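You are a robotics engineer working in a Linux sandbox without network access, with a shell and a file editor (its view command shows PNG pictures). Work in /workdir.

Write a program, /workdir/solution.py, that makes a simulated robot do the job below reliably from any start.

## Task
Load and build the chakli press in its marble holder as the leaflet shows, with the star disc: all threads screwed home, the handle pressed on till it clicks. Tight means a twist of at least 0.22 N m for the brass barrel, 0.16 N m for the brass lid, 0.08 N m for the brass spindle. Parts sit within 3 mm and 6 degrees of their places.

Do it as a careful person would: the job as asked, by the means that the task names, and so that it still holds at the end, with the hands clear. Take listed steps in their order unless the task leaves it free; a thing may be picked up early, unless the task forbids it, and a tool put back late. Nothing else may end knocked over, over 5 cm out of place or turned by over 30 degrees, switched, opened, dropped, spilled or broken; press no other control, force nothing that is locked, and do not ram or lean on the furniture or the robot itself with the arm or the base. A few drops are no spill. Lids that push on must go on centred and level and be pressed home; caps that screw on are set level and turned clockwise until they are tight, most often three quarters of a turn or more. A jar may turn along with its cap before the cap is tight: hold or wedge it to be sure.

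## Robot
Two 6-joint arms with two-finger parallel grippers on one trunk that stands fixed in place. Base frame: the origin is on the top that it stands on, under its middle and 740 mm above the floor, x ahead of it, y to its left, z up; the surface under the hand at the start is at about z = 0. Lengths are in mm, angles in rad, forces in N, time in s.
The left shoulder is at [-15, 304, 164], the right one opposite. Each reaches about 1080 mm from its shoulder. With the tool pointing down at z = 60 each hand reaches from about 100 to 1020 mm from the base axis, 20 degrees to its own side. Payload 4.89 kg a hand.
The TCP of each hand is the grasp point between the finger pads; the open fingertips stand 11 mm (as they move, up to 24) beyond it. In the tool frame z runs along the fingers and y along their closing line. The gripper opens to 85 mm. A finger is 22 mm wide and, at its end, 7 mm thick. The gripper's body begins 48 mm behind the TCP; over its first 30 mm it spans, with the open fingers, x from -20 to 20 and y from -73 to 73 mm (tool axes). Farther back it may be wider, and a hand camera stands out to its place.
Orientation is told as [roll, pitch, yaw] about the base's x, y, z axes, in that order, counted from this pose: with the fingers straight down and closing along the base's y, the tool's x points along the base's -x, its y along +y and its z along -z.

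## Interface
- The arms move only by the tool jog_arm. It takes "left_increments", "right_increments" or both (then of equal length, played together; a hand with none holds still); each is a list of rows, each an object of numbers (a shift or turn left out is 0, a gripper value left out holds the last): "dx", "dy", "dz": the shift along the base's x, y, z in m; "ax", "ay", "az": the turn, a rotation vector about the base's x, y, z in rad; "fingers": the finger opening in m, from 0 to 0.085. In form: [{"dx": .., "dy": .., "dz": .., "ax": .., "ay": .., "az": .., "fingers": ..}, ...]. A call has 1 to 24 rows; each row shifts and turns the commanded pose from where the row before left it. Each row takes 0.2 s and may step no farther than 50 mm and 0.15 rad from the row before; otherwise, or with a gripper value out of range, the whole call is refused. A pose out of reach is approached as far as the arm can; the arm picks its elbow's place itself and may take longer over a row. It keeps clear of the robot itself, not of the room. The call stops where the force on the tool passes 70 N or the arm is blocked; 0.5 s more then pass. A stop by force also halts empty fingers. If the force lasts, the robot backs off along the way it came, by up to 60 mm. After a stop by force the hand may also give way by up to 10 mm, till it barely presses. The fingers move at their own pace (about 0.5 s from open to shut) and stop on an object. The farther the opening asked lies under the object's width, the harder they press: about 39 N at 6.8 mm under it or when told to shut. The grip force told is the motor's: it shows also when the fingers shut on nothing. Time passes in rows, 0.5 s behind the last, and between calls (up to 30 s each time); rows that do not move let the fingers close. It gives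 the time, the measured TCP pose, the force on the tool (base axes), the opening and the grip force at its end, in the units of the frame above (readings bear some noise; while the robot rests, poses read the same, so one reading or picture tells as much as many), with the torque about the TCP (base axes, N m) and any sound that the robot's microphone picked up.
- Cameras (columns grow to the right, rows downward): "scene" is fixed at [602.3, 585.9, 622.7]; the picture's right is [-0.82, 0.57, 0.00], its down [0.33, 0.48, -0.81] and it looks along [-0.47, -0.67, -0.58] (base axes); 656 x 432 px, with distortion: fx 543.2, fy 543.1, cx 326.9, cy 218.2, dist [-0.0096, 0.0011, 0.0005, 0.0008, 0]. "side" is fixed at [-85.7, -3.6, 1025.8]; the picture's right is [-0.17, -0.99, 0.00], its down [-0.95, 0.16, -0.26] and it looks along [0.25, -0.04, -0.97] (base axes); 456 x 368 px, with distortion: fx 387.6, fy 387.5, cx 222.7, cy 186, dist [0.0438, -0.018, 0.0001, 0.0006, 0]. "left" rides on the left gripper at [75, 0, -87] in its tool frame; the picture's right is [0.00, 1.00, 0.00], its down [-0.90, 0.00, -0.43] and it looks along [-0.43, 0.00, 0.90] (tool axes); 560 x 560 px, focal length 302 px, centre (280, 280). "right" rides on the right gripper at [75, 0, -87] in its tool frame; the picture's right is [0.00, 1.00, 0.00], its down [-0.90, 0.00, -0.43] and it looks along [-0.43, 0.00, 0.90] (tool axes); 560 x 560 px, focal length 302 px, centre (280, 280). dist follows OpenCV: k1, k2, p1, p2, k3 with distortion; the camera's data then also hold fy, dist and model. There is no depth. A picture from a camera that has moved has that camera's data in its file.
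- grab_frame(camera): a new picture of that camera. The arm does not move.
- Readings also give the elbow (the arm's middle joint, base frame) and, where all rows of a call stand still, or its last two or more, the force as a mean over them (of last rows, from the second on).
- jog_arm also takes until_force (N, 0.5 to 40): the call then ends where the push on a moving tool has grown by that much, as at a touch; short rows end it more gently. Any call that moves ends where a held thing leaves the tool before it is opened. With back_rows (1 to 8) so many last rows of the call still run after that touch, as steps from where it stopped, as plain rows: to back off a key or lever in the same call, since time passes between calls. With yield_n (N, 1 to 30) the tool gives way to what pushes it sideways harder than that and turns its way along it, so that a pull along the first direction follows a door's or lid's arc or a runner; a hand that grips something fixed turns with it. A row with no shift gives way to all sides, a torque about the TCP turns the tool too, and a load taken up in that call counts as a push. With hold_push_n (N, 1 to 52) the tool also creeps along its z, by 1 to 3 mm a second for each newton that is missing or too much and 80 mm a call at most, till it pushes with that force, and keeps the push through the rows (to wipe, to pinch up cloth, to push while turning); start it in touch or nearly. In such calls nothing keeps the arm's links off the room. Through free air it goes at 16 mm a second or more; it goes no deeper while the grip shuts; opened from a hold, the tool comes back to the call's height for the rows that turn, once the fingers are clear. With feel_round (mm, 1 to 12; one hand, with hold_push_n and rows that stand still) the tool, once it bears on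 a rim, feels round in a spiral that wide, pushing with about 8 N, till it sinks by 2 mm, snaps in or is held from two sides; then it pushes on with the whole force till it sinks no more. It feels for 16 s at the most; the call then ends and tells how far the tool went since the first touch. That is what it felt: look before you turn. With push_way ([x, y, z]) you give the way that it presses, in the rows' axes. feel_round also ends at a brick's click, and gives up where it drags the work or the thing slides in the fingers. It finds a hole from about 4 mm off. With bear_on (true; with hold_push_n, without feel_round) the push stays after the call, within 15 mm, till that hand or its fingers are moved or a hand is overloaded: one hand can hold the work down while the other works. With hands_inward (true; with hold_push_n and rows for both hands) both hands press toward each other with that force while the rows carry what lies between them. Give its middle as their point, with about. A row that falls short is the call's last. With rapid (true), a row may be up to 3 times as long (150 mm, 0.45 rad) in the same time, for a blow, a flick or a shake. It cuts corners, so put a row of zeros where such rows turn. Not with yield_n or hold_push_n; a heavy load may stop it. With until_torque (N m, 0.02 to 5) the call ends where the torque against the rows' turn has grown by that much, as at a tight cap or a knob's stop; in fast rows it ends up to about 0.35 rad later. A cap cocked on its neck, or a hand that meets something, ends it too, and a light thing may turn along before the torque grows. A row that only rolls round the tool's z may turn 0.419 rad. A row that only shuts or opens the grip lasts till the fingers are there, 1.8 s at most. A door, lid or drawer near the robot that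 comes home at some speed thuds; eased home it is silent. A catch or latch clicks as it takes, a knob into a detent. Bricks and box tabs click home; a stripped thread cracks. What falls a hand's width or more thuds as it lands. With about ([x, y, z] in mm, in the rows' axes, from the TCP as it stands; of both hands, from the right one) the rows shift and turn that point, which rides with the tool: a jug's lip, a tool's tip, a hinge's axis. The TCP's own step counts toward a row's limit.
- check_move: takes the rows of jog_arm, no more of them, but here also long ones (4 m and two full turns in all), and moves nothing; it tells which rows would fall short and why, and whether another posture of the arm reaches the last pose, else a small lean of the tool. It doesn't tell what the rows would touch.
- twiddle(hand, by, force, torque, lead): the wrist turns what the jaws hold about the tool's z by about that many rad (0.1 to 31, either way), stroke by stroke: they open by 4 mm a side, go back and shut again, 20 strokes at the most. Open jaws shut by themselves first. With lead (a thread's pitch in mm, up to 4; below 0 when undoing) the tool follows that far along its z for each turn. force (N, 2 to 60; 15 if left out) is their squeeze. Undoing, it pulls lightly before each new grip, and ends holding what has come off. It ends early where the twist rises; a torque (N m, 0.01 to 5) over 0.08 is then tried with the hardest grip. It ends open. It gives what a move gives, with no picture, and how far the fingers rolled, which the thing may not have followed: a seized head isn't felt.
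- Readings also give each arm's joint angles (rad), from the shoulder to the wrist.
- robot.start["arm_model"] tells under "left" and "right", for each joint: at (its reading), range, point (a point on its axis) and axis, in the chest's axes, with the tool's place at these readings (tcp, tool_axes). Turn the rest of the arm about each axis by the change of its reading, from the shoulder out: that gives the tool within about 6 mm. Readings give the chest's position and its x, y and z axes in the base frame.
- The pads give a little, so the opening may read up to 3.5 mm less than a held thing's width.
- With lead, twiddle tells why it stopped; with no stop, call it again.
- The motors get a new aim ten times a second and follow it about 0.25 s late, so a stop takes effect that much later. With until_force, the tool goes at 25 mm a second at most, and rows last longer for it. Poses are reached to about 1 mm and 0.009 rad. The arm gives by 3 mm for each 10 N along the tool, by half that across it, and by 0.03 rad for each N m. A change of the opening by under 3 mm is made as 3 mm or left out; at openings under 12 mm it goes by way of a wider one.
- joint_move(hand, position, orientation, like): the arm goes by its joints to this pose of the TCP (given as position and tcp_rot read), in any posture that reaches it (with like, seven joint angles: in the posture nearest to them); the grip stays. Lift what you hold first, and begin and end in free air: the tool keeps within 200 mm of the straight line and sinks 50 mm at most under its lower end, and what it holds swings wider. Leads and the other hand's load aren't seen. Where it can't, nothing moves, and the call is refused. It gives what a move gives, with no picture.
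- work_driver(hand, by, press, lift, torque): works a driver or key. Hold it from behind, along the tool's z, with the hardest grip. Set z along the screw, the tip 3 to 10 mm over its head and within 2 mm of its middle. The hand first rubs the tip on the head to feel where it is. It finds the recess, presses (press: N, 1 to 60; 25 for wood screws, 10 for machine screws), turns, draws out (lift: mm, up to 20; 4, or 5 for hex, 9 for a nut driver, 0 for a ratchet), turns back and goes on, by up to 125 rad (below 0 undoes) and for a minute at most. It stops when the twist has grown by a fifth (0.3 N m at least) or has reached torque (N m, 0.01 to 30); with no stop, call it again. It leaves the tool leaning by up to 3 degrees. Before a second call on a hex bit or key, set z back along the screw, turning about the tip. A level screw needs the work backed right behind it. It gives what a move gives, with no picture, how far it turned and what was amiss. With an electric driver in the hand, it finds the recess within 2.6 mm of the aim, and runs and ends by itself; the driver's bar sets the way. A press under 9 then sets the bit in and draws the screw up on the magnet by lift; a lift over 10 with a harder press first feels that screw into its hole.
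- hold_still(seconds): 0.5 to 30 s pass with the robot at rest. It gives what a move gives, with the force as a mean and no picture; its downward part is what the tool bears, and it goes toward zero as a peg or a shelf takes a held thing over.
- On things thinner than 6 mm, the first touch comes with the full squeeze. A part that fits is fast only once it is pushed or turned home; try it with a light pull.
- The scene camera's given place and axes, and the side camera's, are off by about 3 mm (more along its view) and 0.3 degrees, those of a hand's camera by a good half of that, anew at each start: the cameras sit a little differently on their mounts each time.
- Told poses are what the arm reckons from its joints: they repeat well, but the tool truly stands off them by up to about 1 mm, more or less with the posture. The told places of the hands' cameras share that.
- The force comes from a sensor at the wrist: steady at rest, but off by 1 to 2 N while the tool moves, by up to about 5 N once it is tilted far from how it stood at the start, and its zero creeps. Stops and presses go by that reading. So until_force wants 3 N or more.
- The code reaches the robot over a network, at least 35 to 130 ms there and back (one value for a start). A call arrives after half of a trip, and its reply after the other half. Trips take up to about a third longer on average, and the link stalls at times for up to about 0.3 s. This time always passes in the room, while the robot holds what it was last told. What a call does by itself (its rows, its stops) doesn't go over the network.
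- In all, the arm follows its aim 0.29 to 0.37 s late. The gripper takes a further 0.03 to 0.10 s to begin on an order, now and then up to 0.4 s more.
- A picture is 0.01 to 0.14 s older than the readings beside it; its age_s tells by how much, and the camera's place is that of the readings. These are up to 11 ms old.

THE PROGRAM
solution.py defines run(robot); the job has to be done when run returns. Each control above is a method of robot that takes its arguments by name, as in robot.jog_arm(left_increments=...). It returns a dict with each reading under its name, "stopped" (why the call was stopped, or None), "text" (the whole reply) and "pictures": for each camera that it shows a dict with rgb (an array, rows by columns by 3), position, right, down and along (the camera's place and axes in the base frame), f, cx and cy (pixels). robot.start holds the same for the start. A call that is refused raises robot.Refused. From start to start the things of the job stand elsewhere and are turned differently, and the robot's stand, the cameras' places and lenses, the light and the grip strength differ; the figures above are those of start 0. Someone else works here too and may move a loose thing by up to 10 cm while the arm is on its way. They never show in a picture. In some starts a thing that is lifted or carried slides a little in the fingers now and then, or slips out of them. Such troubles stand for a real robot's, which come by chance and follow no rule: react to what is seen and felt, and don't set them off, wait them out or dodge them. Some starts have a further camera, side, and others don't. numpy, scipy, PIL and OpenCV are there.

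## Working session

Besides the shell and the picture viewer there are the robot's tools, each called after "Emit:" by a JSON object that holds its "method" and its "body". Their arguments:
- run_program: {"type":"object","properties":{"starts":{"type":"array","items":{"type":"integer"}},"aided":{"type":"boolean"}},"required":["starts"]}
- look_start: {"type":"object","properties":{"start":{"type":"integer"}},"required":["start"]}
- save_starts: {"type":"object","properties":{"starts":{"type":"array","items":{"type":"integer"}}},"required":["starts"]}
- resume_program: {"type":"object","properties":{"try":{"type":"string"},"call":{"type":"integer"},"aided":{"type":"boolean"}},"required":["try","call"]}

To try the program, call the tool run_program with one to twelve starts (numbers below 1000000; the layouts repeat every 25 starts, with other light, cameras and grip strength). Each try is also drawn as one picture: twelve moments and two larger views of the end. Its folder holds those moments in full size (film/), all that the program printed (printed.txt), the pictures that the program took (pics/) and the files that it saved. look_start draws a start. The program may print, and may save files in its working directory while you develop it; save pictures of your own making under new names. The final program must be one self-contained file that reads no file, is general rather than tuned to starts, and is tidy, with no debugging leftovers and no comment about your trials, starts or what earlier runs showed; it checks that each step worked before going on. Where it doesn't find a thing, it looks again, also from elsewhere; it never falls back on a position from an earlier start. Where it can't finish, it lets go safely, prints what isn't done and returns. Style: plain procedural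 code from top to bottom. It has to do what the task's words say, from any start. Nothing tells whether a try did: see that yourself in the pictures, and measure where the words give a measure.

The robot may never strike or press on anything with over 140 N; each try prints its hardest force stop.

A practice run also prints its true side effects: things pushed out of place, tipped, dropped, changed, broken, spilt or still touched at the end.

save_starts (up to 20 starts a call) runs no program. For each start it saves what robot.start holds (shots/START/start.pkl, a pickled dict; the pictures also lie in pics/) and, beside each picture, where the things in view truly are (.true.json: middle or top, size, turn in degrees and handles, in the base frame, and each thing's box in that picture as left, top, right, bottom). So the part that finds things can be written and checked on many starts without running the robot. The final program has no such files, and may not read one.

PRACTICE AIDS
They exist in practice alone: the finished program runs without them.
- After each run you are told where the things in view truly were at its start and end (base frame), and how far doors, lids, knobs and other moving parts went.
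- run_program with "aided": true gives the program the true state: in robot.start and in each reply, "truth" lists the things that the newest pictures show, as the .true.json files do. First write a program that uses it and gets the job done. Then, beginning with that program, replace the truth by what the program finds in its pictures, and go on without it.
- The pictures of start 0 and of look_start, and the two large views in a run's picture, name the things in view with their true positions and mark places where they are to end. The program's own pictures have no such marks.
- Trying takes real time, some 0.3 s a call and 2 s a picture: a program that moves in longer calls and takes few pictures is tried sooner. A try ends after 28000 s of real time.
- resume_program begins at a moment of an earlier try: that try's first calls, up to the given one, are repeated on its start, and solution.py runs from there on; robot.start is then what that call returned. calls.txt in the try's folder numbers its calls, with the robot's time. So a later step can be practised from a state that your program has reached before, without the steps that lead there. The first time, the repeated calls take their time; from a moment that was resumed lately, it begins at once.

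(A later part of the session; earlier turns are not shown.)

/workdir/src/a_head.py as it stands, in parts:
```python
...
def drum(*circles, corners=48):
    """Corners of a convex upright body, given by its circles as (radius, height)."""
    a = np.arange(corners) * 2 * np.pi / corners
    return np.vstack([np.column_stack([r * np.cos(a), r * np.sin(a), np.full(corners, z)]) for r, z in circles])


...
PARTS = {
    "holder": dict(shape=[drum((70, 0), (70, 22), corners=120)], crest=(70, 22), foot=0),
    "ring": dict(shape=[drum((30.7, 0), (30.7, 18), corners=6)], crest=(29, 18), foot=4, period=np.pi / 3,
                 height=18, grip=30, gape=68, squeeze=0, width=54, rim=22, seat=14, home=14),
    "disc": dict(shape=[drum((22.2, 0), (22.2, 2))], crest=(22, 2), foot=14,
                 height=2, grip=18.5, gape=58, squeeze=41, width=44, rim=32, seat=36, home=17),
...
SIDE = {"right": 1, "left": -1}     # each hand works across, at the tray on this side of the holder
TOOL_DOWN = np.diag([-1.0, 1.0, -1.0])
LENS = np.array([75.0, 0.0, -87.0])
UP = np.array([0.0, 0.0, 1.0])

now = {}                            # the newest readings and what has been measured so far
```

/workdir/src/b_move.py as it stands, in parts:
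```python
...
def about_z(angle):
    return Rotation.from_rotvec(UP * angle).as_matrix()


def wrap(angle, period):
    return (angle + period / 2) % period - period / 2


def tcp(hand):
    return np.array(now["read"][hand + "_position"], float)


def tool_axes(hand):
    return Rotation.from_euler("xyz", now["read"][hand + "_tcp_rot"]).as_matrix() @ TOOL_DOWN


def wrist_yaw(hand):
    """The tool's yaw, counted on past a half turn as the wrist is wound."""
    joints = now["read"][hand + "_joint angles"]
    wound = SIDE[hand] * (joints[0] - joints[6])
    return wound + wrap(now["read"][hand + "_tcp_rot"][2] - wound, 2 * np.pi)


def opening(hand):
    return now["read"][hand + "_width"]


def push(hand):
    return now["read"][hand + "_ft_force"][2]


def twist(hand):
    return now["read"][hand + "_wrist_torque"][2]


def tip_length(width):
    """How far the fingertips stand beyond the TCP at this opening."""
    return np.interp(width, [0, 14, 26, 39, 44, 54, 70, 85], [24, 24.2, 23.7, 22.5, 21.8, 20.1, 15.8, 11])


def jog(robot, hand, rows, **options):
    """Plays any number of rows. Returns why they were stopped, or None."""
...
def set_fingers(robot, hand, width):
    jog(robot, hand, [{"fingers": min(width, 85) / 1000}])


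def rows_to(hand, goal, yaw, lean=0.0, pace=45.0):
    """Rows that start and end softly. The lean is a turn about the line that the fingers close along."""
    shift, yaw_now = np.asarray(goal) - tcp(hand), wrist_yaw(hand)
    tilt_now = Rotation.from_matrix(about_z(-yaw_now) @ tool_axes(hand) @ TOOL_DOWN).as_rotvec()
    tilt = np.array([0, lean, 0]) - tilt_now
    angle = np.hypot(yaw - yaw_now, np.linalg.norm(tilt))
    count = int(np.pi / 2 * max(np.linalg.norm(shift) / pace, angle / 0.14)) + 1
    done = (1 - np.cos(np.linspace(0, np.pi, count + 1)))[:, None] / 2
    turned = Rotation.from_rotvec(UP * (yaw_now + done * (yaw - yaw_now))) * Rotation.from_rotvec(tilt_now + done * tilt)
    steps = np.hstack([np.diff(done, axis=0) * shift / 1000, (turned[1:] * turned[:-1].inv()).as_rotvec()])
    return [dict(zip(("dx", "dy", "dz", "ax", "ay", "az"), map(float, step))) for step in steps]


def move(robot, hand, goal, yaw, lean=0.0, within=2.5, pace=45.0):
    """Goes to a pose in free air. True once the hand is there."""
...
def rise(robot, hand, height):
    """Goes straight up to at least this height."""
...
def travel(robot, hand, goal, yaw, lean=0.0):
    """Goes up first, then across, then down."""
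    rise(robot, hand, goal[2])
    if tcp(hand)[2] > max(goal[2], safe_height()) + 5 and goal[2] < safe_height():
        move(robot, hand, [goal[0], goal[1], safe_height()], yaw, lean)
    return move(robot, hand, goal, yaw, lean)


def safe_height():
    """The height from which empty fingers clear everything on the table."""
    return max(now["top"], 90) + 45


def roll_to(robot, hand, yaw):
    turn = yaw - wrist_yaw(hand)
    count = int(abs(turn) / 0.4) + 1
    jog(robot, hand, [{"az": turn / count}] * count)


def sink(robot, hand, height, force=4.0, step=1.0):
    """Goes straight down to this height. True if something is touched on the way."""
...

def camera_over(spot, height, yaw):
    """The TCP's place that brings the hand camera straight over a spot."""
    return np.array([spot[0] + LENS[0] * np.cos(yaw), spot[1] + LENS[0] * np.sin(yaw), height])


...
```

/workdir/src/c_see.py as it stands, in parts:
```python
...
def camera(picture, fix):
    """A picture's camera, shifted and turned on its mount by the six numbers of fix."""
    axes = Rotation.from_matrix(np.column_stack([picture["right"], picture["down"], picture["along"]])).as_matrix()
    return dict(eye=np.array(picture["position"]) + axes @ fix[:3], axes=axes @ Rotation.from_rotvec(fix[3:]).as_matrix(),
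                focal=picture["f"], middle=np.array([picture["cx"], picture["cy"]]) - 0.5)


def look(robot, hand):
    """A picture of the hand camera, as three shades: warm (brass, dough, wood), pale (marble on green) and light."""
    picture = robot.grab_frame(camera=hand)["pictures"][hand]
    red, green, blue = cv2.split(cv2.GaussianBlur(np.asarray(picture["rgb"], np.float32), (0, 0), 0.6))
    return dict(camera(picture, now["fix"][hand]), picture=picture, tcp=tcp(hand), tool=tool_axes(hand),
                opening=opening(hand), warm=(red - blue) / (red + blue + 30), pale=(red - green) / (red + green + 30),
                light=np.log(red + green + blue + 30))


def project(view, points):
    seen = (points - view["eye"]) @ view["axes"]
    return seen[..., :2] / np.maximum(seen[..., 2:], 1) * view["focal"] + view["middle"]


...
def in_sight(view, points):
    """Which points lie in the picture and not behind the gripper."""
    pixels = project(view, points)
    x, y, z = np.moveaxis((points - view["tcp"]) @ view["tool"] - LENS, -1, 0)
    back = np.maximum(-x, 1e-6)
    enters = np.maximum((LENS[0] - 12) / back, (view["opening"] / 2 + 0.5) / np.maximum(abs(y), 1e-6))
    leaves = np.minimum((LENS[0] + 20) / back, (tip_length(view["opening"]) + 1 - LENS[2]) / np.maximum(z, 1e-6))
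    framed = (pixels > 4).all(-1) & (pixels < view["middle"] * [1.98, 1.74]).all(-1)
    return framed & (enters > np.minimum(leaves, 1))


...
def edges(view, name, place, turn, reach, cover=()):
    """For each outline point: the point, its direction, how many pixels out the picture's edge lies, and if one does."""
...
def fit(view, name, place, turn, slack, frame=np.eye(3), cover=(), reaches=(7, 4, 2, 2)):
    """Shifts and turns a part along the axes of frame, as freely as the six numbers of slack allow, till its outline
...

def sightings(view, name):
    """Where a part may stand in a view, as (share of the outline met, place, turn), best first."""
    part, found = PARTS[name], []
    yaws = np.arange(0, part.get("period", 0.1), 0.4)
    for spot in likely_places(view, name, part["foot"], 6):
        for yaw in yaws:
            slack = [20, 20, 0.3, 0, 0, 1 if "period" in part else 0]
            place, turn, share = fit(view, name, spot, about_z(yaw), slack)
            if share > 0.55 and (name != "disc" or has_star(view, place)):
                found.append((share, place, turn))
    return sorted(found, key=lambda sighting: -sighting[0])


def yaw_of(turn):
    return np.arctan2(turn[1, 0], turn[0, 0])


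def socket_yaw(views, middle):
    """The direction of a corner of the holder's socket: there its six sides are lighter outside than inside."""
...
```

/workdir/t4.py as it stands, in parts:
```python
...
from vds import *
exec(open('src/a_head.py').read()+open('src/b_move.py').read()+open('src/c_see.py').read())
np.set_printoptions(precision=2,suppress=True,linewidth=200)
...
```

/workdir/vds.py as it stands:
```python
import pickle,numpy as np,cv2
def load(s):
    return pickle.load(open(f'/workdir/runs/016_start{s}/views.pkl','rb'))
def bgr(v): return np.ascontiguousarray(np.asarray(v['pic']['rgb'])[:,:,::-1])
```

```bash
cd /workdir/src && python3 - <<'E'
import re
a=open('a_head.py').read()
a=a.replace('''TOOL_DOWN = np.diag([-1.0, 1.0, -1.0])
LENS = np.array([75.0, 0.0, -87.0])
''','''LENS = np.array([-75.0, 0.0, 87.0])  # the hand camera's place, in the axes of a hand that points down
''')
a=a.replace("drum((70, 0), (70, 22), corners=120)","drum((70.4, 0), (70.4, 22), corners=120)")
open('a_head.py','w').write(a)
b=open('b_move.py').read()
b=b.replace('''def tool_axes(hand):
    return Rotation.from_euler("xyz", now["read"][hand + "_tcp_rot"]).as_matrix() @ TOOL_DOWN''','''def hand_axes(hand):
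    """x away from the hand camera, y along the fingers' closing line, z up the fingers."""
    return Rotation.from_euler("xyz", now["read"][hand + "_tcp_rot"]).as_matrix()''')
b=b.replace("tool_axes(hand) @ TOOL_DOWN","hand_axes(hand)")
b=b[:b.index('def camera_over')]+'''def in_reach(robot, hand, places, yaw):
    """Whether the hand can go through these places, turning to this yaw on the way to the first."""
    shifts = np.diff([tcp(hand)] + list(places), axis=0) / 1000
    rows = [dict(zip(("dx", "dy", "dz"), map(float, shift))) for shift in shifts]
    rows[0]["az"] = float(yaw - wrist_yaw(hand))
    return "every row is in reach" in robot.check_move(**{hand + "_increments": rows})["text"]


def bring_camera_over(robot, hand, spot, height):
    """Brings the hand camera as nearly straight over a spot as the arm allows."""
    yaw = SIDE[hand] * np.pi / 2
    rise(robot, hand, height)
    for share in (1, 0.65, 0.3, 0, -0.5):
        goal = np.r_[spot[:2] - share * (about_z(yaw) @ LENS)[:2], height]
        if in_reach(robot, hand, [goal + 25 * UP, goal], yaw):
            return travel(robot, hand, goal, yaw)
    return False


def park(robot, hand):
    return move(robot, hand, [79, -137 * SIDE[hand], 660], 1.01 * SIDE[hand])


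'''
b=b.replace('''    rise(robot, hand, goal[2])
    if tcp(hand)[2] > max(goal[2], safe_height()) + 5 and goal[2] < safe_height():
        move(robot, hand, [goal[0], goal[1], safe_height()], yaw, lean)
    return move(robot, hand, goal, yaw, lean)''','''    rise(robot, hand, goal[2])
    if tcp(hand)[2] > goal[2] + 5:
        move(robot, hand, [goal[0], goal[1], tcp(hand)[2]], yaw, lean)
    return move(robot, hand, goal, yaw, lean)''')
open('b_move.py','w').write(b)
c=open('c_see.py').read()
c=c.replace("tool=tool_axes(hand)","hand=hand_axes(hand)")
c=c.replace('''    x, y, z = np.moveaxis((points - view["tcp"]) @ view["tool"] - LENS, -1, 0)
    back = np.maximum(-x, 1e-6)
    enters = np.maximum((LENS[0] - 12) / back, (view["opening"] / 2 + 0.5) / np.maximum(abs(y), 1e-6))
    leaves = np.minimum((LENS[0] + 20) / back, (tip_length(view["opening"]) + 1 - LENS[2]) / np.maximum(z, 1e-6))
''','''    x, y, z = np.moveaxis((points - view["tcp"]) @ view["hand"] - LENS, -1, 0)
    ahead, aside, below = np.maximum([x, abs(y), -z], 1e-6)
    enters = np.maximum((-LENS[0] - 12) / ahead, (view["opening"] / 2 + 0.5) / aside)
    leaves = np.minimum((-LENS[0] + 20) / ahead, (LENS[2] + tip_length(view["opening"]) + 1) / below)
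''')
c=c.replace('''def sightings(view, name):''','''def sightings(view, name, cover=()):''').replace("fit(view, name, spot, about_z(yaw), slack)","fit(view, name, spot, about_z(yaw), slack, cover=cover)")
c=c.replace('''            slack = [20, 20, 0.3, 0, 0, 1 if "period" in part else 0]
''','''            slack = [20, 20, 0, 0, 0, 1 if "period" in part else 0]
''')
open('c_see.py','w').write(c)
E
cat > d_job.py <<'E'
# ---------------------------------------------------------------- finding

def stack_cover(middle):
    """A body that hides whatever is built into the holder so far."""
    return [drum((33, 22), (28, now["top"])) + [middle[0], middle[1], 0]]


def find_holder(robot, hand, height, cover=lambda: []):
    """Ends with the camera straight over the holder. Returns that view, or None."""
    for spot, look_from in [(now["holder"], height)] + [(np.array([175, y]), 300) for y in (0, -130, 130)]:
        for _ in range(4):
            bring_camera_over(robot, hand, spot, look_from)
            view = look(robot, hand)
            seen = sightings(view, "holder", cover())
            if not seen:
                break
            now["holder"] = seen[0][1]
            if look_from == height and np.linalg.norm(now["holder"][:2] - spot[:2]) < 6:
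                return view
            spot, look_from = now["holder"], height
    return None


def calibrate(robot, hand):
    """Finds how the hand camera really sits on its mount, from views of the holder all round."""
    height = safe_height() + 10
    for _ in range(3):
        views = [find_holder(robot, hand, height)]
        if views[0] is None:
            return False
        middle = now["holder"]
        for yaw, back in ((3.1, 20), (0.0, 20), (-1.5, 65)):
            yaw *= SIDE[hand]
            travel(robot, hand, middle + about_z(yaw) @ [back, 0, height], yaw)
            views.append(look(robot, hand))
        guess = np.r_[now["fix"][hand], middle[:2], 0]
        for reach in (8, 4, 2):
            marks = []
            for view in views:
                view.update(camera(view["picture"], guess[:6]))
                middle = np.r_[guess[6:8], 0]
                points, normals, out, found = edges(view, "holder", middle, np.eye(3), reach, stack_cover(middle))
                keep = found & (points[:, 2] > 21.9)
                pixels = project(view, points) + out[:, None] * normals
                marks.append((view["picture"], points[keep] - middle, pixels[keep], normals[keep]))

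            def misses(x):
                return [((project(camera(picture, x[:6]), points + np.r_[x[6:8], 0]) - pixels) * normals).sum(1) + x[8]
                        for picture, points, pixels, normals in marks]

            scale = np.array([2, 2, 2, 0.003, 0.003, 0.003, 100, 100, 0.3])
            start = np.r_[np.zeros(6), guess[6:8], 0]
            guess = least_squares(lambda x: np.concatenate(misses(x) + [(x - start) / scale]), guess,
                                  loss="cauchy", f_scale=reach / 4, x_scale=np.minimum(scale, 2)).x
        if all(len(miss) > 50 and np.median(abs(miss)) < 0.7 for miss in misses(guess)):
            now["fix"][hand], now["holder"] = guess[:6], np.r_[guess[6:8], 0]
            return True
    return False


def find_part(robot, hand, name):
    """Looks over the tray, then closely at what may be the part. Returns its place and turn, or None."""
    for x, y, height in ((160, 190, 240), (170, 220, 330), (130, 100, 300), (220, 130, 280), (170, 0, 330)):
        bring_camera_over(robot, hand, np.array([x, y * SIDE[hand]]), max(height, safe_height()))
        tried = [now["holder"]]
        for _, spot, _ in sightings(look(robot, hand), name):
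            if len(tried) < 4 and min(np.linalg.norm((spot - other)[:2]) for other in tried) > 15:
                tried.append(spot)
                rise(robot, hand, safe_height())
                if not bring_camera_over(robot, hand, spot, 135):
                    continue
                for share, place, turn in sightings(look(robot, hand), name):
                    if share > 0.6 and np.linalg.norm(place - spot) < 6:
                        return place, turn
    return None


# ---------------------------------------------------------------- taking and carrying

def held_place(hand, hold):
    """The place and turn of a part that the hand has in this hold."""
    turn = Rotation.from_euler("zy", [hold["yaw"], hold["lean"]]).as_matrix()
    return tcp(hand) + hand_axes(hand) @ hold["foot"], hand_axes(hand) @ turn


def seen_hold(view, hand, name, hold):
    """How far a view shows the part off the given hold, as shift ahead, shift up and lean; None if it isn't there."""
    place, turn = held_place(hand, hold)
    best = (0.0,)
    for up, lean in [(0, 0), (-5, 0), (5, 0), (-10, 0), (0, 0.2), (0, -0.2), (-5, 0.2), (-5, -0.2)]:
        tilt = Rotation.from_rotvec(view["hand"][:, 1] * lean).as_matrix()
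        start = view["tcp"] + tilt @ (place - view["tcp"]) + up * UP
        found = fit(view, name, start, tilt @ turn, [3, 0.5, 3, 0.005, 0.05, 0.02], view["hand"], reaches=(10, 6, 3, 2, 2))
        if found[2] > best[0] + 0.08:
            best = (found[2], found[0], found[1])
    if best[0] < 0.35:
        return None
    shift = (best[1] - place) @ view["hand"]
    return np.array([shift[0], shift[2], Rotation.from_matrix(best[2] @ turn.T).as_rotvec() @ view["hand"][:, 1]])


def grip_yaws(hand, name, turn):
    """Yaws that the part can be taken with, best first."""
    usual = SIDE[hand] * np.pi / 2
    if name == "ring":
        return [usual + wrap(yaw_of(turn) - usual, np.pi / 3) + SIDE[hand] * k * np.pi / 3 for k in (0, 1, -1)]
    if name == "handle":
        return [usual + wrap(yaw_of(turn) - usual, np.pi) + SIDE[hand] * off for off in (0, 0.12, 0.24, np.pi, -np.pi)]
    return [usual + SIDE[hand] * off for off in (0, 0.3, -0.3, 0.7, 1.1, -0.7)]


def take(robot, hand, name):
    """Finds a part and grips it. Returns how it sits in the hand, or None."""
    part = PARTS[name]
    for _ in range(5):
        rise(robot, hand, safe_height())
        set_fingers(robot, hand, part["gape"])
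        found = find_part(robot, hand, name)
        if found is None:
            return None
        place, turn = found
        grip = place + part["grip"] * UP
        above = place + (part["height"] + tip_length(part["gape"]) + 10) * UP
        high = np.r_[place[:2], tcp(hand)[2]]
        yaw = next((yaw for yaw in grip_yaws(hand, name, turn) if in_reach(robot, hand, [high, above, grip], yaw)), None)
        if yaw is None or not travel(robot, hand, above, yaw):
            continue
        again, _, share = fit(look(robot, hand), name, place, turn, [3, 3, 0, 0, 0, 0.03])
        if share < 0.4 or np.linalg.norm(again - place) > 5:
            continue
        move(robot, hand, above, yaw, within=0.5)
        if sink(robot, hand, grip[2], force=6, step=3):
            continue
        set_fingers(robot, hand, part["squeeze"])
        if abs(opening(hand) - part["width"]) < 3:
            lean = np.arctan2(hand_axes(hand)[2, 0], hand_axes(hand)[2, 2])
            hold = dict(foot=(place - tcp(hand)) @ hand_axes(hand) * [1, 0, 1], lean=-lean, source=(tcp(hand), yaw),
                        yaw=0.0 if name == "ring" else yaw_of(turn) - wrist_yaw(hand))
            hold["bias"] = seen_hold(look(robot, hand), hand, name, hold)
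            if hold["bias"] is not None:
                return hold
        set_fingers(robot, hand, part["gape"])
    return None


def follow_slide(view, hand, name, hold):
    """Brings the hold up to date if the part has slid in the fingers. False if it is gone."""
    seen = seen_hold(view, hand, name, hold) if abs(opening(hand) - PARTS[name]["width"]) < 3 else None
    if seen is None:
        return False
    ahead, up, lean = seen - hold["bias"]
    if np.hypot(ahead, up) > 1.5 or abs(lean) > 0.04:
        hold["foot"] = hold["foot"] + [ahead, 0, up]
        hold["lean"] += lean
    return True


def bring_foot(robot, hand, hold, goal, yaw):
    """Brings the held part upright to a place in free air."""
    turn = Rotation.from_euler("yz", [-hold["lean"], yaw]).as_matrix()
    there = move(robot, hand, goal - turn @ hold["foot"], yaw, -hold["lean"], pace=30)
    for _ in range(4):
        miss = (goal - held_place(hand, hold)[0]) / 1000
        if not there or np.hypot(miss[0], miss[1]) < 0.0003:
            break
        jog(robot, hand, [{"dx": miss[0], "dy": miss[1]}])
    return there


def put_back(robot, hand, name, hold):
    """Sets a part down where it was taken from and lets go."""
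    place, yaw = hold["source"]
    rise(robot, hand, now["top"] + 15 - hold["foot"][2])
    travel(robot, hand, np.r_[place[:2], tcp(hand)[2]], yaw)
    move(robot, hand, place + 30 * UP, yaw, within=0.5)
    sink(robot, hand, place[2] - 2)
    set_fingers(robot, hand, PARTS[name]["gape"])
    rise(robot, hand, safe_height())


# ---------------------------------------------------------------- building

def aim(robot, hand, name, view):
    """The axis that the part goes onto, measured on the top part of the press, and the yaw to bring the hand to."""
    usual = SIDE[hand] * np.pi / 2
    if name == "ring":
        now["socket"] = socket_yaw([view], now["holder"])
        return now["holder"][:2], usual + wrap(now["socket"] - usual, np.pi / 3)
    base = {"disc": "ring", "barrel": "ring", "spindle": "lid", "handle": "lid"}.get(name, "barrel")
    start = now["holder"] + PARTS[base]["home"] * UP
    yaws = now["socket"] + np.arange(3) * np.pi / 9 if base == "ring" else [0.0]
    slack = [2, 2, 0, 0, 0, 0.3 if base == "ring" else 0]
    place, turn, share = max((fit(view, base, start, about_z(yaw), slack, reaches=(4, 2, 2)) for yaw in yaws),
                             key=lambda found: found[2])
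    if share < 0.4 or np.linalg.norm(place - start) > 3:
        return None, usual
    if base == "ring":
        now["socket"] = yaw_of(turn)
    return place[:2], usual


def set_in(robot, hand, name, hold, axis, yaw):
    """Lets the held part down into its place; where it catches on the rim it is tried again a little aside."""
    part = PARTS[name]
    tips = tip_length(opening(hand))
    reach = max(-hold["foot"][2], tips)
    lowest = max(part["seat"] - 2.5 - hold["foot"][2], now["top"] + tips + 0.5)
    enough = lowest + 3 if name in ("disc", "dough", "piston") else part["rim"] - 2 - hold["foot"][2]
    nudges = [(0, 0)] + [(r, k * 2 * np.pi / n) for r, n in ((0.9, 5), (1.9, 8)) for k in range(n)]
    for radius, angle in nudges:
        spot = axis + radius * np.array([np.cos(angle), np.sin(angle)])
        bring_foot(robot, hand, hold, np.r_[spot, part["rim"] + 4 + reach + hold["foot"][2]], yaw)
        sink(robot, hand, lowest, force=3.5)
        if tcp(hand)[2] < enough:
            return True
        rise(robot, hand, tcp(hand)[2] + 7)
    return False


def carry_in(robot, hand, name, hold):
    """Carries the held part to the holder and sets it in. True if it is in, False if not, None if it was lost."""
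    part = PARTS[name]
    for _ in range(4):
        height = max(now["top"] + 15 - hold["foot"][2], safe_height())
        view = find_holder(robot, hand, height, lambda: [body @ held_place(hand, hold)[1].T + held_place(hand, hold)[0]
                                                         for body in part["shape"]])
        if view is None:
            return False
        if not follow_slide(view, hand, name, hold):
            return None
        axis, yaw = aim(robot, hand, name, view)
        if axis is None:
            continue
        if name == "handle":
            yaw += wrap(now["socket"] - hold["yaw"] - yaw, np.pi / 3)
        if not bring_foot(robot, hand, hold, np.r_[axis, height + hold["foot"][2]], yaw):
            continue
        again, _, share = fit(look(robot, hand), "holder", now["holder"], np.eye(3), [3, 3, 0, 0, 0, 0])
        if share < 0.3 or np.linalg.norm(again - now["holder"]) > 2.5:
            continue
        if set_in(robot, hand, name, hold, axis, yaw):
            now["axis"] = axis
            return True
    return False


def regrip(robot, hand, name, foot, yaw):
    """Lets go, turns the hand back and grips the part again on its axis. Returns the twist read with free fingers."""
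    part = PARTS[name]
    set_fingers(robot, hand, part["width"] + 10)
    if np.hypot(*hand_axes(hand)[:2, 2]) > 0.02:
        move(robot, hand, np.r_[now["axis"], foot + part["grip"]], wrist_yaw(hand))
    roll_to(robot, hand, yaw)
    move(robot, hand, np.r_[now["axis"], foot + part["grip"]], yaw, within=0.4)
    jog(robot, hand, [{}] * 3)
    free = twist(hand)
    set_fingers(robot, hand, 0)
    return free


def screw_home(robot, hand, name, hold):
    """Turns the part clockwise stroke by stroke till it stops, then tightens it. Returns the twist reached."""
    part = PARTS[name]
    wound, unwound = (3.7, -1.7) if hand == "right" else (1.5, -3.9)
    thread = (part["seat"] - part["home"]) / part["pitch"] * 2 * np.pi
    turned, reached = 0.0, 0.0
    while turned < thread + 4 * np.pi:
        foot = max(part["seat"] - turned / (2 * np.pi) * part["pitch"], part["home"])
        options = dict(hold_push_n=4, until_torque=0.08)
        if turned == 0:
            options["about"] = [float(v) for v in (held_place(hand, hold)[0] - tcp(hand)) * [1, 1, 0]]
        else:
            regrip(robot, hand, name, foot, wound)
        before = wrist_yaw(hand)
        rate = 0.25 if 0 < turned < thread - 7 else 0.14
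        stopped = jog(robot, hand, [{"az": -rate}] * int((before - unwound) / rate), **options)
        turned += max(before - wrist_yaw(hand), 0.3)
        if not stopped:
            continue
        free = regrip(robot, hand, name, foot, wound - 2.1)
        before, step = wrist_yaw(hand), 0.02
        while before - wrist_yaw(hand) < 1.5 and reached < part["twist"]:
            jog(robot, hand, [{"az": -step}, {}, {}, {}], hold_push_n=8 if name != "spindle" else 5, bear_on=True)
            gain, reached = twist(hand) - free - reached, twist(hand) - free
            step = float(np.clip((part["twist"] + 0.02 - reached) * step / max(gain, 0.01), 0.015, min(2 * step, 0.06)))
        turned += before - wrist_yaw(hand)
        if reached >= part["twist"]:
            break
    return reached


def feel_top(robot, hand, expected, width=0, lowest=None):
    """Touches down on the press with the fingertips. Returns the height where they stopped."""
    rise(robot, hand, max(now["top"], expected) + 40)
    set_fingers(robot, hand, width)
    tips = tip_length(width)
    move(robot, hand, np.r_[now["axis"], max(now["top"], expected + 10) + tips + 4], SIDE[hand] * np.pi / 2)
    sink(robot, hand, (expected - 3 if lowest is None else lowest) + tips, force=3.5)
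    return tcp(hand)[2] - tips


def press_handle(robot, hand):
    """Presses on the handle's hub with shut fingers till it clicks."""
    feel_top(robot, hand, PARTS["handle"]["seat"] + PARTS["handle"]["height"])
    for _ in range(14):
        jog(robot, hand, [{"dz": -0.0015}])
        if now["read"].get("heard"):
            return True
        if push(hand) > 45:
            break
    return False


def fit_part(robot, hand, name):
    """Does one step of the leaflet. Returns what is amiss, or None."""
    part = PARTS[name]
    for _ in range(4):
        hold = take(robot, hand, name)
        if hold is None:
            return "it could not be found or gripped"
        placed = carry_in(robot, hand, name, hold)
        if placed is not None:
            break
    else:
        return "it kept slipping out of the fingers"
    if not placed:
        put_back(robot, hand, name, hold)
        return "it would not go into its place"
    reached = screw_home(robot, hand, name, hold) if "pitch" in part else None
    set_fingers(robot, hand, part["width"] + 11)
    top = part["home"] + part["height"]
    now["top"] = max(now["top"], top)
    if reached is not None:
        print(f"{name}: tightened with {reached:.2f} N m")
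        if reached < part["tight"]:
            return "it did not get tight"
    if name == "handle" and not press_handle(robot, hand):
        return "it did not click"
    if name != "dough":
        felt = feel_top(robot, hand, top, {"ring": 44, "barrel": 36}.get(name, 0), top + 1.5 if name == "piston" else None)
        print(f"{name}: top felt at {felt:.1f} mm, should be {top:.0f}")
        if abs(felt - top) > 2.8:
            return "it is not at its height"
    rise(robot, hand, safe_height())
    return None


def hand_over(robot, hand):
    """Parks the other arm out of the way and brings this one in."""
    if hand == "right":
        rise(robot, "left", 400)
        return (move(robot, "left", [300, 200, 560], 0.0) and park(robot, "left")
                and move(robot, "right", [280, -280, 380], 0.0) and move(robot, "right", [175, 75, 260], np.pi / 2))
    rise(robot, "right", 250)
    return (move(robot, "right", [300, -280, 480], 1.0) and move(robot, "left", [260, 150, 450], -1.0)
            and park(robot, "right") and move(robot, "left", [175, -75, 260], -np.pi / 2))


def run(robot):
    now.update(read=robot.start, fix={hand: np.zeros(6) for hand in SIDE}, holder=np.array([175.0, 0.0, 0.0]), top=22)
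    steps = [("right", name) for name in ("ring", "disc", "barrel")]
    steps += [("left", name) for name in ("dough", "piston", "lid", "spindle", "handle")]
    working, amiss = None, None
    while steps and amiss is None:
        hand, name = steps[0]
        if hand != working and not hand_over(robot, hand):
            amiss = "the arm could not get to the work"
        elif hand != working and not calibrate(robot, hand):
            amiss = "the holder was not found"
        else:
            amiss = fit_part(robot, hand, name)
        working = hand
        if amiss is None:
            steps.pop(0)
    rise(robot, working, now["top"] + 110)
    set_fingers(robot, working, 85)
    if steps:
        print(f"Stopped at the {steps[0][1]}: {amiss}. Not done: {', '.join(name for _, name in steps)}.")
    else:
        print("The press is loaded and built.")
E
cat > z_dev.py <<'E'


# ================= development logging =================
import pickle, functools, sys, traceback
np.set_printoptions(precision=2, suppress=True, linewidth=220)
TN=dict(holder='marble holder',ring='brass ring',disc='star disc',barrel='brass barrel',dough='chilled dough log',piston='brass piston',lid='brass lid',spindle='brass spindle',handle='wooden handle')
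DEV=dict(log=open('log.txt','w'),calls=0,truth={},views=[],depth=0)
def L(*a):
    print(f"[{DEV['calls']}]"+' '*DEV['depth'],*a,file=DEV['log'],flush=True)
def st(h):
    r=now['read']; return f"p{r[h+'_position']} r{r[h+'_tcp_rot']} F{r[h+'_ft_force']} T{r[h+'_wrist_torque']} w{r[h+'_width']} g{r[h+'_grip_force']}"
def tr(n):
    t=DEV['truth'].get(TN[n]); return None if t is None else (t['centre'],t['yaw'],t['tilt'],t['foot_top_z'])
class Spy:
    def __init__(s,r): s.r=r; s.start=r.start; s.Refused=r.Refused; s.see(r.start)
    def see(s,r):
        for t in r.get('truth') or []:
            o=DEV['truth'].get(t['name'])
            if o and (np.linalg.norm(np.array(o['centre'])-t['centre'])>2.5 or abs(o['tilt']-t['tilt'])>2) and TN.get(DEV.get('held'))!=t['name']:
                L('!!MOVED',t['name'],o['centre'],o['yaw'],'->',t['centre'],t['yaw'],t['tilt'],t['foot_top_z'])
            DEV['truth'][t['name']]=t
    def __getattr__(s,n):
        f=getattr(s.r,n)
        def g(**k):
            DEV['calls']+=1; r=f(**k); s.see(r)
            if n=='check_move' and 'every row' not in r['text']: L('check:',r['text'][:160].replace('\n',' '))
            if n=='jog_arm':
                h='left' if 'left_increments' in k else 'right'
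                if r['stopped'] or r.get('heard') or 'hold_push_n' in k:
                    now['read']=r; L('jog',len(k[h+'_increments']),{a:round(b,4) for a,b in k[h+'_increments'][0].items() if abs(b)>1e-5},st(h),str(r['stopped'])[:110],r.get('heard') or '')
            return r
        return g
def trace(name,post):
    f=globals()[name]
    def g(*a,**k):
        DEV['depth']+=1
        try: r=f(*a,**k)
        finally: DEV['depth']-=1
        s=post(r,*a,**k)
        if s: L(name,s)
        return r
    globals()[name]=g
def _look(r,robot,h):
    DEV['views'].append(dict(call=DEV['calls'],hand=h,tag=sys._getframe(2).f_code.co_name,part=DEV.get('part'),pic={**r['picture'],'rgb':cv2.imencode('.jpg',np.asarray(r['picture']['rgb']),[1,97,cv2.IMWRITE_JPEG_SAMPLING_FACTOR,cv2.IMWRITE_JPEG_SAMPLING_FACTOR_444])[1]},pos=now['read'][h+'_position'],rot=now['read'][h+'_tcp_rot'],width=opening(h),fix=now['fix'][h],truth=dict(DEV['truth']),now={k:v for k,v in now.items() if k!='read'}))
def relhold(h,n):
    t=DEV['truth'].get(TN[n])
    return None if t is None else ((np.array(t['centre'])-tcp(h))@hand_axes(h)-[0,0,PARTS[n]['height']/2],t['tilt'])
def _take(r,robot,h,n):
    DEV['held']=n
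    return f"{n} {r} {st(h)} TRUE {relhold(h,n)}"
trace('look',_look)
trace('sightings',lambda r,v,n,*a:f"{n} {[(round(float(s),2),p[:2].round(1).tolist(),round(float(np.degrees(yaw_of(t))),1)) for s,p,t in r[:3]]} TRUE {tr(n)}")
trace('calibrate',lambda r,robot,h:f"{r} {now['fix'][h][:3]} {np.degrees(now['fix'][h][3:])} {now['holder']} TRUE {tr('holder')}")
trace('take',_take)
trace('seen_hold',lambda r,v,h,n,hold:f"{n} {None if r is None else r*[1,1,57.3]} TRUE {relhold(h,n)}")
trace('follow_slide',lambda r,v,h,n,hold:f"{r} foot {hold['foot']} lean {hold['lean']:.3f} {st(h)}")
trace('aim',lambda r,robot,h,n,v:f"{r} holder {now['holder']} socket {np.degrees(now['socket']):.1f}")
trace('bring_foot',lambda r,robot,h,hold,goal,yaw:f"{r} miss {held_place(h,hold)[0]-goal}")
trace('sink',lambda r,robot,h,z,**k:f"{r} to {z:.1f} {st(h)}")
trace('set_in',lambda r,robot,h,n,hold,*a:f"{r} foot {held_place(h,hold)[0]}")
trace('regrip',lambda r,robot,h,*a:f"free {r} {st(h)}")
trace('move',lambda r,robot,h,goal,yaw,*a,**k:None if r else f"FAILED {goal} {yaw} {st(h)}")
_fit_part=fit_part
def fit_part(robot,h,n):
    DEV['part']=n; DEV['held']=None; L('=====',n,'t',now['read']['clock'])
    return _fit_part(robot,h,n)
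_run=run
def run(robot):
    try: _run(Spy(robot))
    except Exception: traceback.print_exc(); L(traceback.format_exc())
    finally:
        L('END t',now['read']['clock']); pickle.dump(DEV['views'],open('views.pkl','wb'))
E
cat > ../build.sh <<'E'
#!/bin/bash
cd /workdir/src
if [ "$1" = final ]; then cat a_head.py b_move.py c_see.py d_job.py > ../solution.py; else cat a_head.py b_move.py c_see.py d_job.py z_dev.py > ../solution.py; fi
python3 -m pyflakes ../solution.py 2>/dev/null; python3 -c "import ast;ast.parse(open('../solution.py').read())"
E
chmod +x ../build.sh; ../build.sh; cd .. ; python3 t4.py | head -12
```

```text
3 holder 0.1s 1.00 [-1.2  -0.13 -0.  ] -0.0
   socket [np.float64(0.25), np.float64(0.0), np.float64(0.25), np.float64(0.0), np.float64(0.25), np.float64(0.0)] 0.25
3 ring 0.1s 0.90 [-1.22 -0.67  0.  ] -0.3 | 0.69 [ -0.93 -88.38   0.  ] -29.5
3 disc 0.1s 1.00 [-1.34 -0.81  0.  ] 0.0
3 barrel 0.1s 0.83 [-1.72 -0.64  0.  ] 0.0
3 holder 0.1s 1.00 [-0.35 -0.9   0.  ] -0.0
   socket [np.float64(-0.75), np.float64(-0.75), np.float64(0.0), np.float64(-0.5), np.float64(0.0), np.float64(0.0)] -0.25
3 dough 0.1s 1.00 [-1.44 -1.03  0.  ] -0.0
3 piston 0.1s 1.00 [-0.33 -0.89  0.  ] -0.0
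3 lid 0.1s 0.94 [-0.59 -2.21  0.  ] -0.0
3 spindle 0.1s 0.70 [-0.4 -0.   0. ] -0.0
3 handle 0.3s 0.90 [-0.85 -1.48  0.  ] -0.2
```

Emit:
{"method": "run_program", "body": {"starts": [3], "aided": true}}

```text
start 3: the program ran to its end; ended at 18 s after 9 calls; force stops 0; side effects: none; picture: runs/017_start3/film.png
truly, at the start (base frame, mm): marble holder middle [139.0, 5.0, 11.0], turned -84.0 degrees; brass ring middle [172.0, 270.0, 13.0], turned -91.0 degrees; star disc middle [62.0, 230.0, 15.0], turned -91.0 degrees; chilled dough log middle [214.0, -189.0, 32.0], turned -96.0 degrees; brass piston middle [137.0, -181.0, 16.0], turned -96.0 degrees; brass barrel middle [170.0, 183.0, 47.0], turned -91.0 degrees; brass lid middle [124.0, -270.0, 16.0], turned -96.0 degrees; brass spindle middle [203.0, -282.0, 45.0], turned -96.0 degrees; wooden handle middle [54.0, -220.0, 13.0], turned -96.0 degrees; press leaflet middle [393.0, 0.0, 133.0], turned -93.0 degrees; spindle tray middle [134.0, -229.0, 13.0], turned -96.0 degrees
truly, at the end (base frame, mm): marble holder middle [139.0, 5.0, 11.0], turned -84.0 degrees; brass ring middle [172.0, 270.0, 13.0], turned -91.0 degrees; star disc middle [62.0, 230.0, 15.0], turned -91.0 degrees; chilled dough log middle [214.0, -189.0, 32.0], turned -96.0 degrees; brass piston middle [137.0, -181.0, 16.0], turned -96.0 degrees; brass barrel middle [170.0, 183.0, 47.0], turned -91.0 degrees; brass lid middle [124.0, -270.0, 16.0], turned -96.0 degrees; brass spindle middle [203.0, -282.0, 45.0], turned -96.0 degrees; wooden handle middle [54.0, -220.0, 13.0], turned -96.0 degrees; ribbon disc middle [36.0, 176.0, 15.0], turned -91.0 degrees; disc tray middle [109.0, 229.0, 7.0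], turned -91.0 degrees; press leaflet middle [393.0, 0.0, 133.0], turned -93.0 degrees; sev disc middle [39.0, 286.0, 15.0], turned -91.0 degrees; spindle tray middle [134.0, -229.0, 13.0], turned -96.0 degrees; napkin middle [265.0, 493.0, 20.0], its own corners [[274.0, 507.0, 1.0], [168.0, 437.0, 3.0], [165.0, 533.0, 8.0], [269.0, 468.0, 54.0]], 19% lying open
Traceback (most recent call last):
  File "solution.py", line 812, in run
    try: _run(Spy(robot))
         ~~~~^^^^^^^^^^^^
  File "solution.py", line 731, in run
    elif hand != working and not calibrate(robot, hand):
                                 ~~~~~~~~~^^^^^^^^^^^^^
  File "solution.py", line 780, in g
    try: r=f(*a,**k)
           ~^^^^^^^^
  File "solution.py", line 391, in calibrate
    views = [find_holder(robot, hand, height)]
             ~~~~~~~~~~~^^^^^^^^^^^^^^^^^^^^^
  File "solution.py", line 376, in find_holder
    view = look(robot, hand)
  File "solution.py", line 780, in g
    try: r=f(*a,**k)
           ~^^^^^^^^
  File "solution.py", line 212, in look
    picture = robot.grab_frame(camera=hand)["pictures"][hand]
              ~~~~~~~~~~~~~~~~^^^^^^^^^^^^^
  File "solution.py", line 768, in g
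    DEV['calls']+=1; r=f(**k); s.see(r)
                               ~~~~~^^^
  File "solution.py", line 762, in see
    if o and (np.linalg.norm(np.array(o['centre'])-t['centre'])>2.5 or abs(o['tilt']-t['tilt'])>2) and TN.get(DEV.get('held'))!=t['name']:
                                                                           ~^^^^^^^^
KeyError: 'tilt'
```

```bash
cd /workdir && sed -i "s/abs(o\['tilt'\]-t\['tilt'\])>2/abs(o.get('tilt',0)-t.get('tilt',0))>2/; s/o\['centre'\],o\['yaw'\],'->',t\['centre'\],t\['yaw'\],t\['tilt'\],t\['foot_top_z'\]/o['centre'],o.get('yaw'),'->',t['centre'],t.get('yaw'),t.get('tilt'),t.get('foot_top_z')/" src/z_dev.py && ./build.sh && wc src/*.py
```

```text
   57   454  3557 src/a_head.py
  143   684  5226 src/b_move.py
  163  1156  9012 src/c_see.py
  380  2265 17746 src/d_job.py
   72   261  4296 src/z_dev.py
  815  4820 39837 total
```

Emit:
{"method": "run_program", "body": {"starts": [3], "aided": true}}

```text
start 3: the program ran to its end; ended at 453 s after 379 calls; force stops 0; side effects: none; picture: runs/018_start3/film.png
truly, at the start (base frame, mm): marble holder middle [139.0, 5.0, 11.0], turned -84.0 degrees; brass ring middle [172.0, 270.0, 13.0], turned -91.0 degrees; star disc middle [62.0, 230.0, 15.0], turned -91.0 degrees; chilled dough log middle [214.0, -189.0, 32.0], turned -96.0 degrees; brass piston middle [137.0, -181.0, 16.0], turned -96.0 degrees; brass barrel middle [170.0, 183.0, 47.0], turned -91.0 degrees; brass lid middle [124.0, -270.0, 16.0], turned -96.0 degrees; brass spindle middle [203.0, -282.0, 45.0], turned -96.0 degrees; wooden handle middle [54.0, -220.0, 13.0], turned -96.0 degrees; press leaflet middle [393.0, 0.0, 133.0], turned -93.0 degrees; spindle tray middle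 [134.0, -229.0, 13.0], turned -96.0 degrees
truly, at the end (base frame, mm): marble holder middle [139.0, 5.0, 11.0], turned -84.0 degrees; brass ring middle [173.0, 270.0, 13.0], turned -92.0 degrees; star disc middle [66.0, 235.0, 15.0], turned -89.0 degrees; chilled dough log middle [214.0, -189.0, 32.0], turned -96.0 degrees; brass piston middle [137.0, -181.0, 16.0], turned -96.0 degrees; brass barrel middle [212.0, 304.0, 47.0], turned -132.0 degrees; brass lid middle [124.0, -270.0, 16.0], turned -96.0 degrees; brass spindle middle [203.0, -282.0, 45.0], turned -96.0 degrees; wooden handle middle [54.0, -220.0, 13.0], turned -96.0 degrees; disc tray middle [113.0, 235.0, 7.0], turned -89.0 degrees; sev disc middle [41.0, 289.0, 15.0], turned -89.0 degrees; ribbon disc middle [42.0, 180.0, 15.0], turned -89.0 degrees; napkin middle [265.0, 493.0, 20.0], its own corners [[274.0, 507.0, 1.0], [168.0, 437.0, 3.0], [165.0, 533.0, 8.0], [269.0, 468.0, 54.0]], 19% lying open; press leaflet middle [393.0, 0.0, 133.0], turned -93.0 degrees
Stopped at the ring: it would not go into its place. Not done: ring, disc, barrel, dough, piston, lid, spindle, handle.
```

```bash
cd /workdir && cut -c1-250 runs/018_start3/log.txt | head -50; grep -n MOVED runs/018_start3/log.txt
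```

```text
[9]  sightings holder [(0.89, [137.6, 2.4], -0.0)] TRUE ([139.0, 5.0, 11.0], -84.0, 0, [0.0, 22.0])
[12]  sightings holder [(0.95, [137.5, 2.8], -0.0)] TRUE ([139.0, 5.0, 11.0], -84.0, 0, [0.0, 22.0])
[19] calibrate True [-0.47  2.04  2.23] [0.29 0.   0.09] [137.66   4.66   0.  ] TRUE ([139.0, 5.0, 11.0], -84.0, 0, [0.0, 22.0])
[19] ===== ring t 37.0
[21]  jog 5 {'dz': np.float64(0.0191)} p[143.1, -50.0, 228.2] r[-0.002, -0.004, -1.499] F[0.1, -0.4, 0.0] T[0.06, 0.0, -0.02] w68.0 g0.1 stopped in row 5 (right hand): the arm was blocked (forearm on something outside); the commanded pose is now t 
[26]  sightings ring [(0.89, [170.9, 269.0], 28.6), (0.89, [170.9, 269.0], 28.7), (0.58, [171.1, 178.4], -0.1)] TRUE ([172.0, 270.0, 13.0], -91.0, 0, [4.0, 22.0])
[27]  check: right hand would fall short: row 2 (row 2: the arm would meet the other arm; short by 14.0 mm and 0.0 rad; no clear posture reaches the last pose from here; it 
[31]  sightings ring [(0.82, [171.3, 268.5], 28.7), (0.81, [171.3, 268.5], 28.5)] TRUE ([172.0, 270.0, 13.0], -91.0, 0, [4.0, 22.0])
[37]  sink False to 34.0 p[171.3, 268.9, 34.4] r[-0.004, 0.002, 1.552] F[0.3, -0.2, 0.6] T[0.04, 0.04, 0.02] w68.0 g0.0
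[39]  seen_hold ring [-0.27  1.53  3.8 ] TRUE (array([  1.26,  -0.63, -30.4 ]), 0)
[39] take ring {'foot': array([ -0.22,   0.  , -30.4 ]), 'lean': np.float64(0.002000003999996), 'source': (array([171.3, 268.8,  34.4]), np.float64(1.54859183945334)), 'yaw': 0.0, 'bias': array([-0.27,  1.53,  0.07])} p[171.3, 268.8, 34.4] r[-0.002, 
[43] sightings holder [(0.96, [138.0, 4.8], 0.0), (0.6, [219.4, 237.1], 0.0)] TRUE ([139.0, 5.0, 11.0], -84.0, 0, [0.0, 22.0])
[43]  seen_hold ring [-0.62  2.99  3.23] TRUE (array([  0.29,  -0.7 , -30.5 ]), 0)
[43] follow_slide True foot [ -0.57   0.   -28.94] lean -0.008 p[138.3, 79.8, 134.5] r[0.0, 0.004, 1.571] F[0.6, 0.5, -1.5] T[-0.07, 0.09, 0.0] w54.0 g38.7
[43] aim (array([138. ,   4.8]), np.float64(1.6536994662646272)) holder [138.    4.8   0. ] socket 34.8
[46] bring_foot True miss [ 0.08 -0.28  0.8 ]
[52]  bring_foot True miss [ 0.18  0.32 -0.13]
[53]   jog 13 {'dz': np.float64(-0.0009)} p[138.4, 5.2, 51.2] r[0.003, 0.005, 1.651] F[0.2, -0.4, 0.1] T[0.0, 0.05, 0.02] w54.0 g38.8 stopped in row 6 (right hand): the force on the tool changed by as much as was asked; the commanded pose now l 
[53]  sink True to 42.6 p[138.4, 5.2, 51.2] r[0.003, 0.005, 1.651] F[0.2, -0.4, 0.1] T[0.0, 0.05, 0.02] w54.0 g38.8
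[59]  bring_foot True miss [ 0.62  0.28 -0.73]
[60]   jog 12 {'dz': np.float64(-0.001)} p[139.2, 5.9, 51.9] r[-0.005, 0.007, 1.66] F[0.6, -0.4, 0.7] T[0.07, 0.11, 0.01] w54.0 g38.2 stopped in row 5 (right hand): the force on the tool changed by as much as was asked; the commanded pose now l 
[60]  sink True to 42.6 p[139.2, 5.9, 51.9] r[-0.005, 0.007, 1.66] F[0.6, -0.4, 0.7] T[0.07, 0.11, 0.01] w54.0 g38.2
[63]  bring_foot True miss [-0.2   0.06 -0.23]
[64]   jog 13 {'dz': np.float64(-0.0009)} p[138.3, 6.7, 51.7] r[0.004, 0.005, 1.651] F[0.4, -0.6, 0.4] T[0.07, 0.08, 0.0] w54.0 g39.0 stopped in row 5 (right hand): the force on the tool changed by as much as was asked; the commanded pose now l 
[64]  sink True to 42.6 p[138.3, 6.7, 51.7] r[0.004, 0.005, 1.651] F[0.4, -0.6, 0.4] T[0.07, 0.08, 0.0] w54.0 g39.0
[67]  bring_foot True miss [-0.23  0.15 -0.13]
[68]   jog 13 {'dz': np.float64(-0.0009)} p[137.0, 5.9, 51.7] r[-0.004, 0.007, 1.651] F[0.9, -0.3, 0.1] T[0.03, 0.14, 0.01] w54.0 g38.3 stopped in row 6 (right hand): the force on the tool changed by as much as was asked; the commanded pose now l 
[68]  sink True to 42.6 p[137.0, 5.9, 51.7] r[-0.004, 0.007, 1.651] F[0.9, -0.3, 0.1] T[0.03, 0.14, 0.01] w54.0 g38.3
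[70]  bring_foot True miss [-0.28 -0.06  0.27]
[71]   jog 13 {'dz': np.float64(-0.001)} p[137.0, 5.0, 51.4] r[0.005, 0.007, 1.66] F[0.8, -0.1, 0.2] T[-0.02, 0.14, 0.01] w54.0 g38.6 stopped in row 6 (right hand): the force on the tool changed by as much as was asked; the commanded pose now l 
[71]  sink True to 42.6 p[137.0, 5.0, 51.4] r[0.005, 0.007, 1.66] F[0.8, -0.1, 0.2] T[-0.02, 0.14, 0.01] w54.0 g38.6
[77]  bring_foot True miss [-0.63 -0.13  0.17]
[78]   jog 13 {'dz': np.float64(-0.001)} p[137.8, 5.7, 51.6] r[0.005, 0.005, 1.651] F[0.5, -0.2, -0.1] T[0.06, 0.09, 0.0] w54.0 g38.4 stopped in row 6 (right hand): the force on the tool changed by as much as was asked; the commanded pose now l 
[78]  sink True to 42.6 p[137.8, 5.7, 51.6] r[0.005, 0.005, 1.651] F[0.5, -0.2, -0.1] T[0.06, 0.09, 0.0] w54.0 g38.4
[83]  bring_foot True miss [-0.08  0.28  0.27]
[84]   jog 13 {'dz': np.float64(-0.001)} p[139.7, 6.0, 51.8] r[-0.005, 0.007, 1.651] F[0.0, -0.3, 0.4] T[0.02, 0.0, 0.01] w54.0 g38.9 stopped in row 5 (right hand): the force on the tool changed by as much as was asked; the commanded pose now l 
[84]  sink True to 42.6 p[139.7, 6.0, 51.8] r[-0.005, 0.007, 1.651] F[0.0, -0.3, 0.4] T[0.02, 0.0, 0.01] w54.0 g38.9
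[90]  bring_foot True miss [ 0.01 -0.03 -0.63]
[91]   jog 12 {'dz': np.float64(-0.001)} p[139.5, 6.9, 52.4] r[0.004, 0.007, 1.66] F[0.0, -0.5, 0.0] T[0.03, 0.03, 0.0] w54.0 g38.6 stopped in row 5 (right hand): the force on the tool changed by as much as was asked; the commanded pose now l 
[91]  sink True to 42.6 p[139.5, 6.9, 52.4] r[0.004, 0.007, 1.66] F[0.0, -0.5, 0.0] T[0.03, 0.03, 0.0] w54.0 g38.6
[93]  bring_foot True miss [ 0.22  0.18 -0.33]
[94]   jog 12 {'dz': np.float64(-0.001)} p[137.5, 7.7, 52.8] r[-0.003, 0.007, 1.651] F[0.8, 0.1, 0.1] T[0.0, 0.13, 0.01] w54.0 g38.8 stopped in row 4 (right hand): the force on the tool changed by as much as was asked; the commanded pose now l 
[94]  sink True to 42.6 p[137.5, 7.7, 52.8] r[-0.003, 0.007, 1.651] F[0.8, 0.1, 0.1] T[0.0, 0.13, 0.01] w54.0 g38.8
[100]  bring_foot True miss [-0.28  0.67 -0.63]
[101]   jog 12 {'dz': np.float64(-0.001)} p[137.5, 6.8, 52.0] r[0.003, 0.007, 1.651] F[0.9, -0.3, 0.1] T[0.0, 0.07, -0.01] w54.0 g39.0 stopped in row 5 (right hand): the force on the tool changed by as much as was asked; the commanded pose now l 
[101]  sink True to 42.6 p[137.5, 6.8, 52.0] r[0.003, 0.007, 1.651] F[0.9, -0.3, 0.1] T[0.0, 0.07, -0.01] w54.0 g39.0
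[103]  bring_foot True miss [ 0.18  0.02 -0.23]
[104]   jog 13 {'dz': np.float64(-0.0009)} p[135.9, 5.8, 52.6] r[0.005, 0.007, 1.651] F[0.7, -0.3, 0.7] T[0.0, 0.14, 0.01] w54.0 g38.3 stopped in row 6 (right hand): the force on the tool changed by as much as was asked; the commanded pose now l 
[104]  sink True to 42.6 p[135.9, 5.8, 52.6] r[0.005, 0.007, 1.651] F[0.7, -0.3, 0.7] T[0.0, 0.14, 0.01] w54.0 g38.3
[110]  bring_foot True miss [0.67 0.02 0.07]
204:[374]  !!MOVED star disc [62.0, 230.0, 15.0] -91.0 -> [66.0, 234.0, 15.0] -89.0 0 [14.0, 16.0]
205:[374]  !!MOVED brass barrel [170.0, 183.0, 47.0] -91.0 -> [212.0, 303.0, 47.0] -132.0 0 [4.0, 89.0]
206:[374]  !!MOVED disc tray [109.0, 229.0, 7.0] -91.0 -> [113.0, 235.0, 7.0] -89.0 0 [0.0, 14.0]
207:[374]  !!MOVED sev disc [39.0, 286.0, 15.0] -91.0 -> [40.0, 289.0, 15.0] -89.0 0 [14.0, 16.0]
208:[374]  !!MOVED ribbon disc [36.0, 176.0, 15.0] -91.0 -> [41.0, 179.0, 15.0] -90.0 0 [14.0, 16.0]
```

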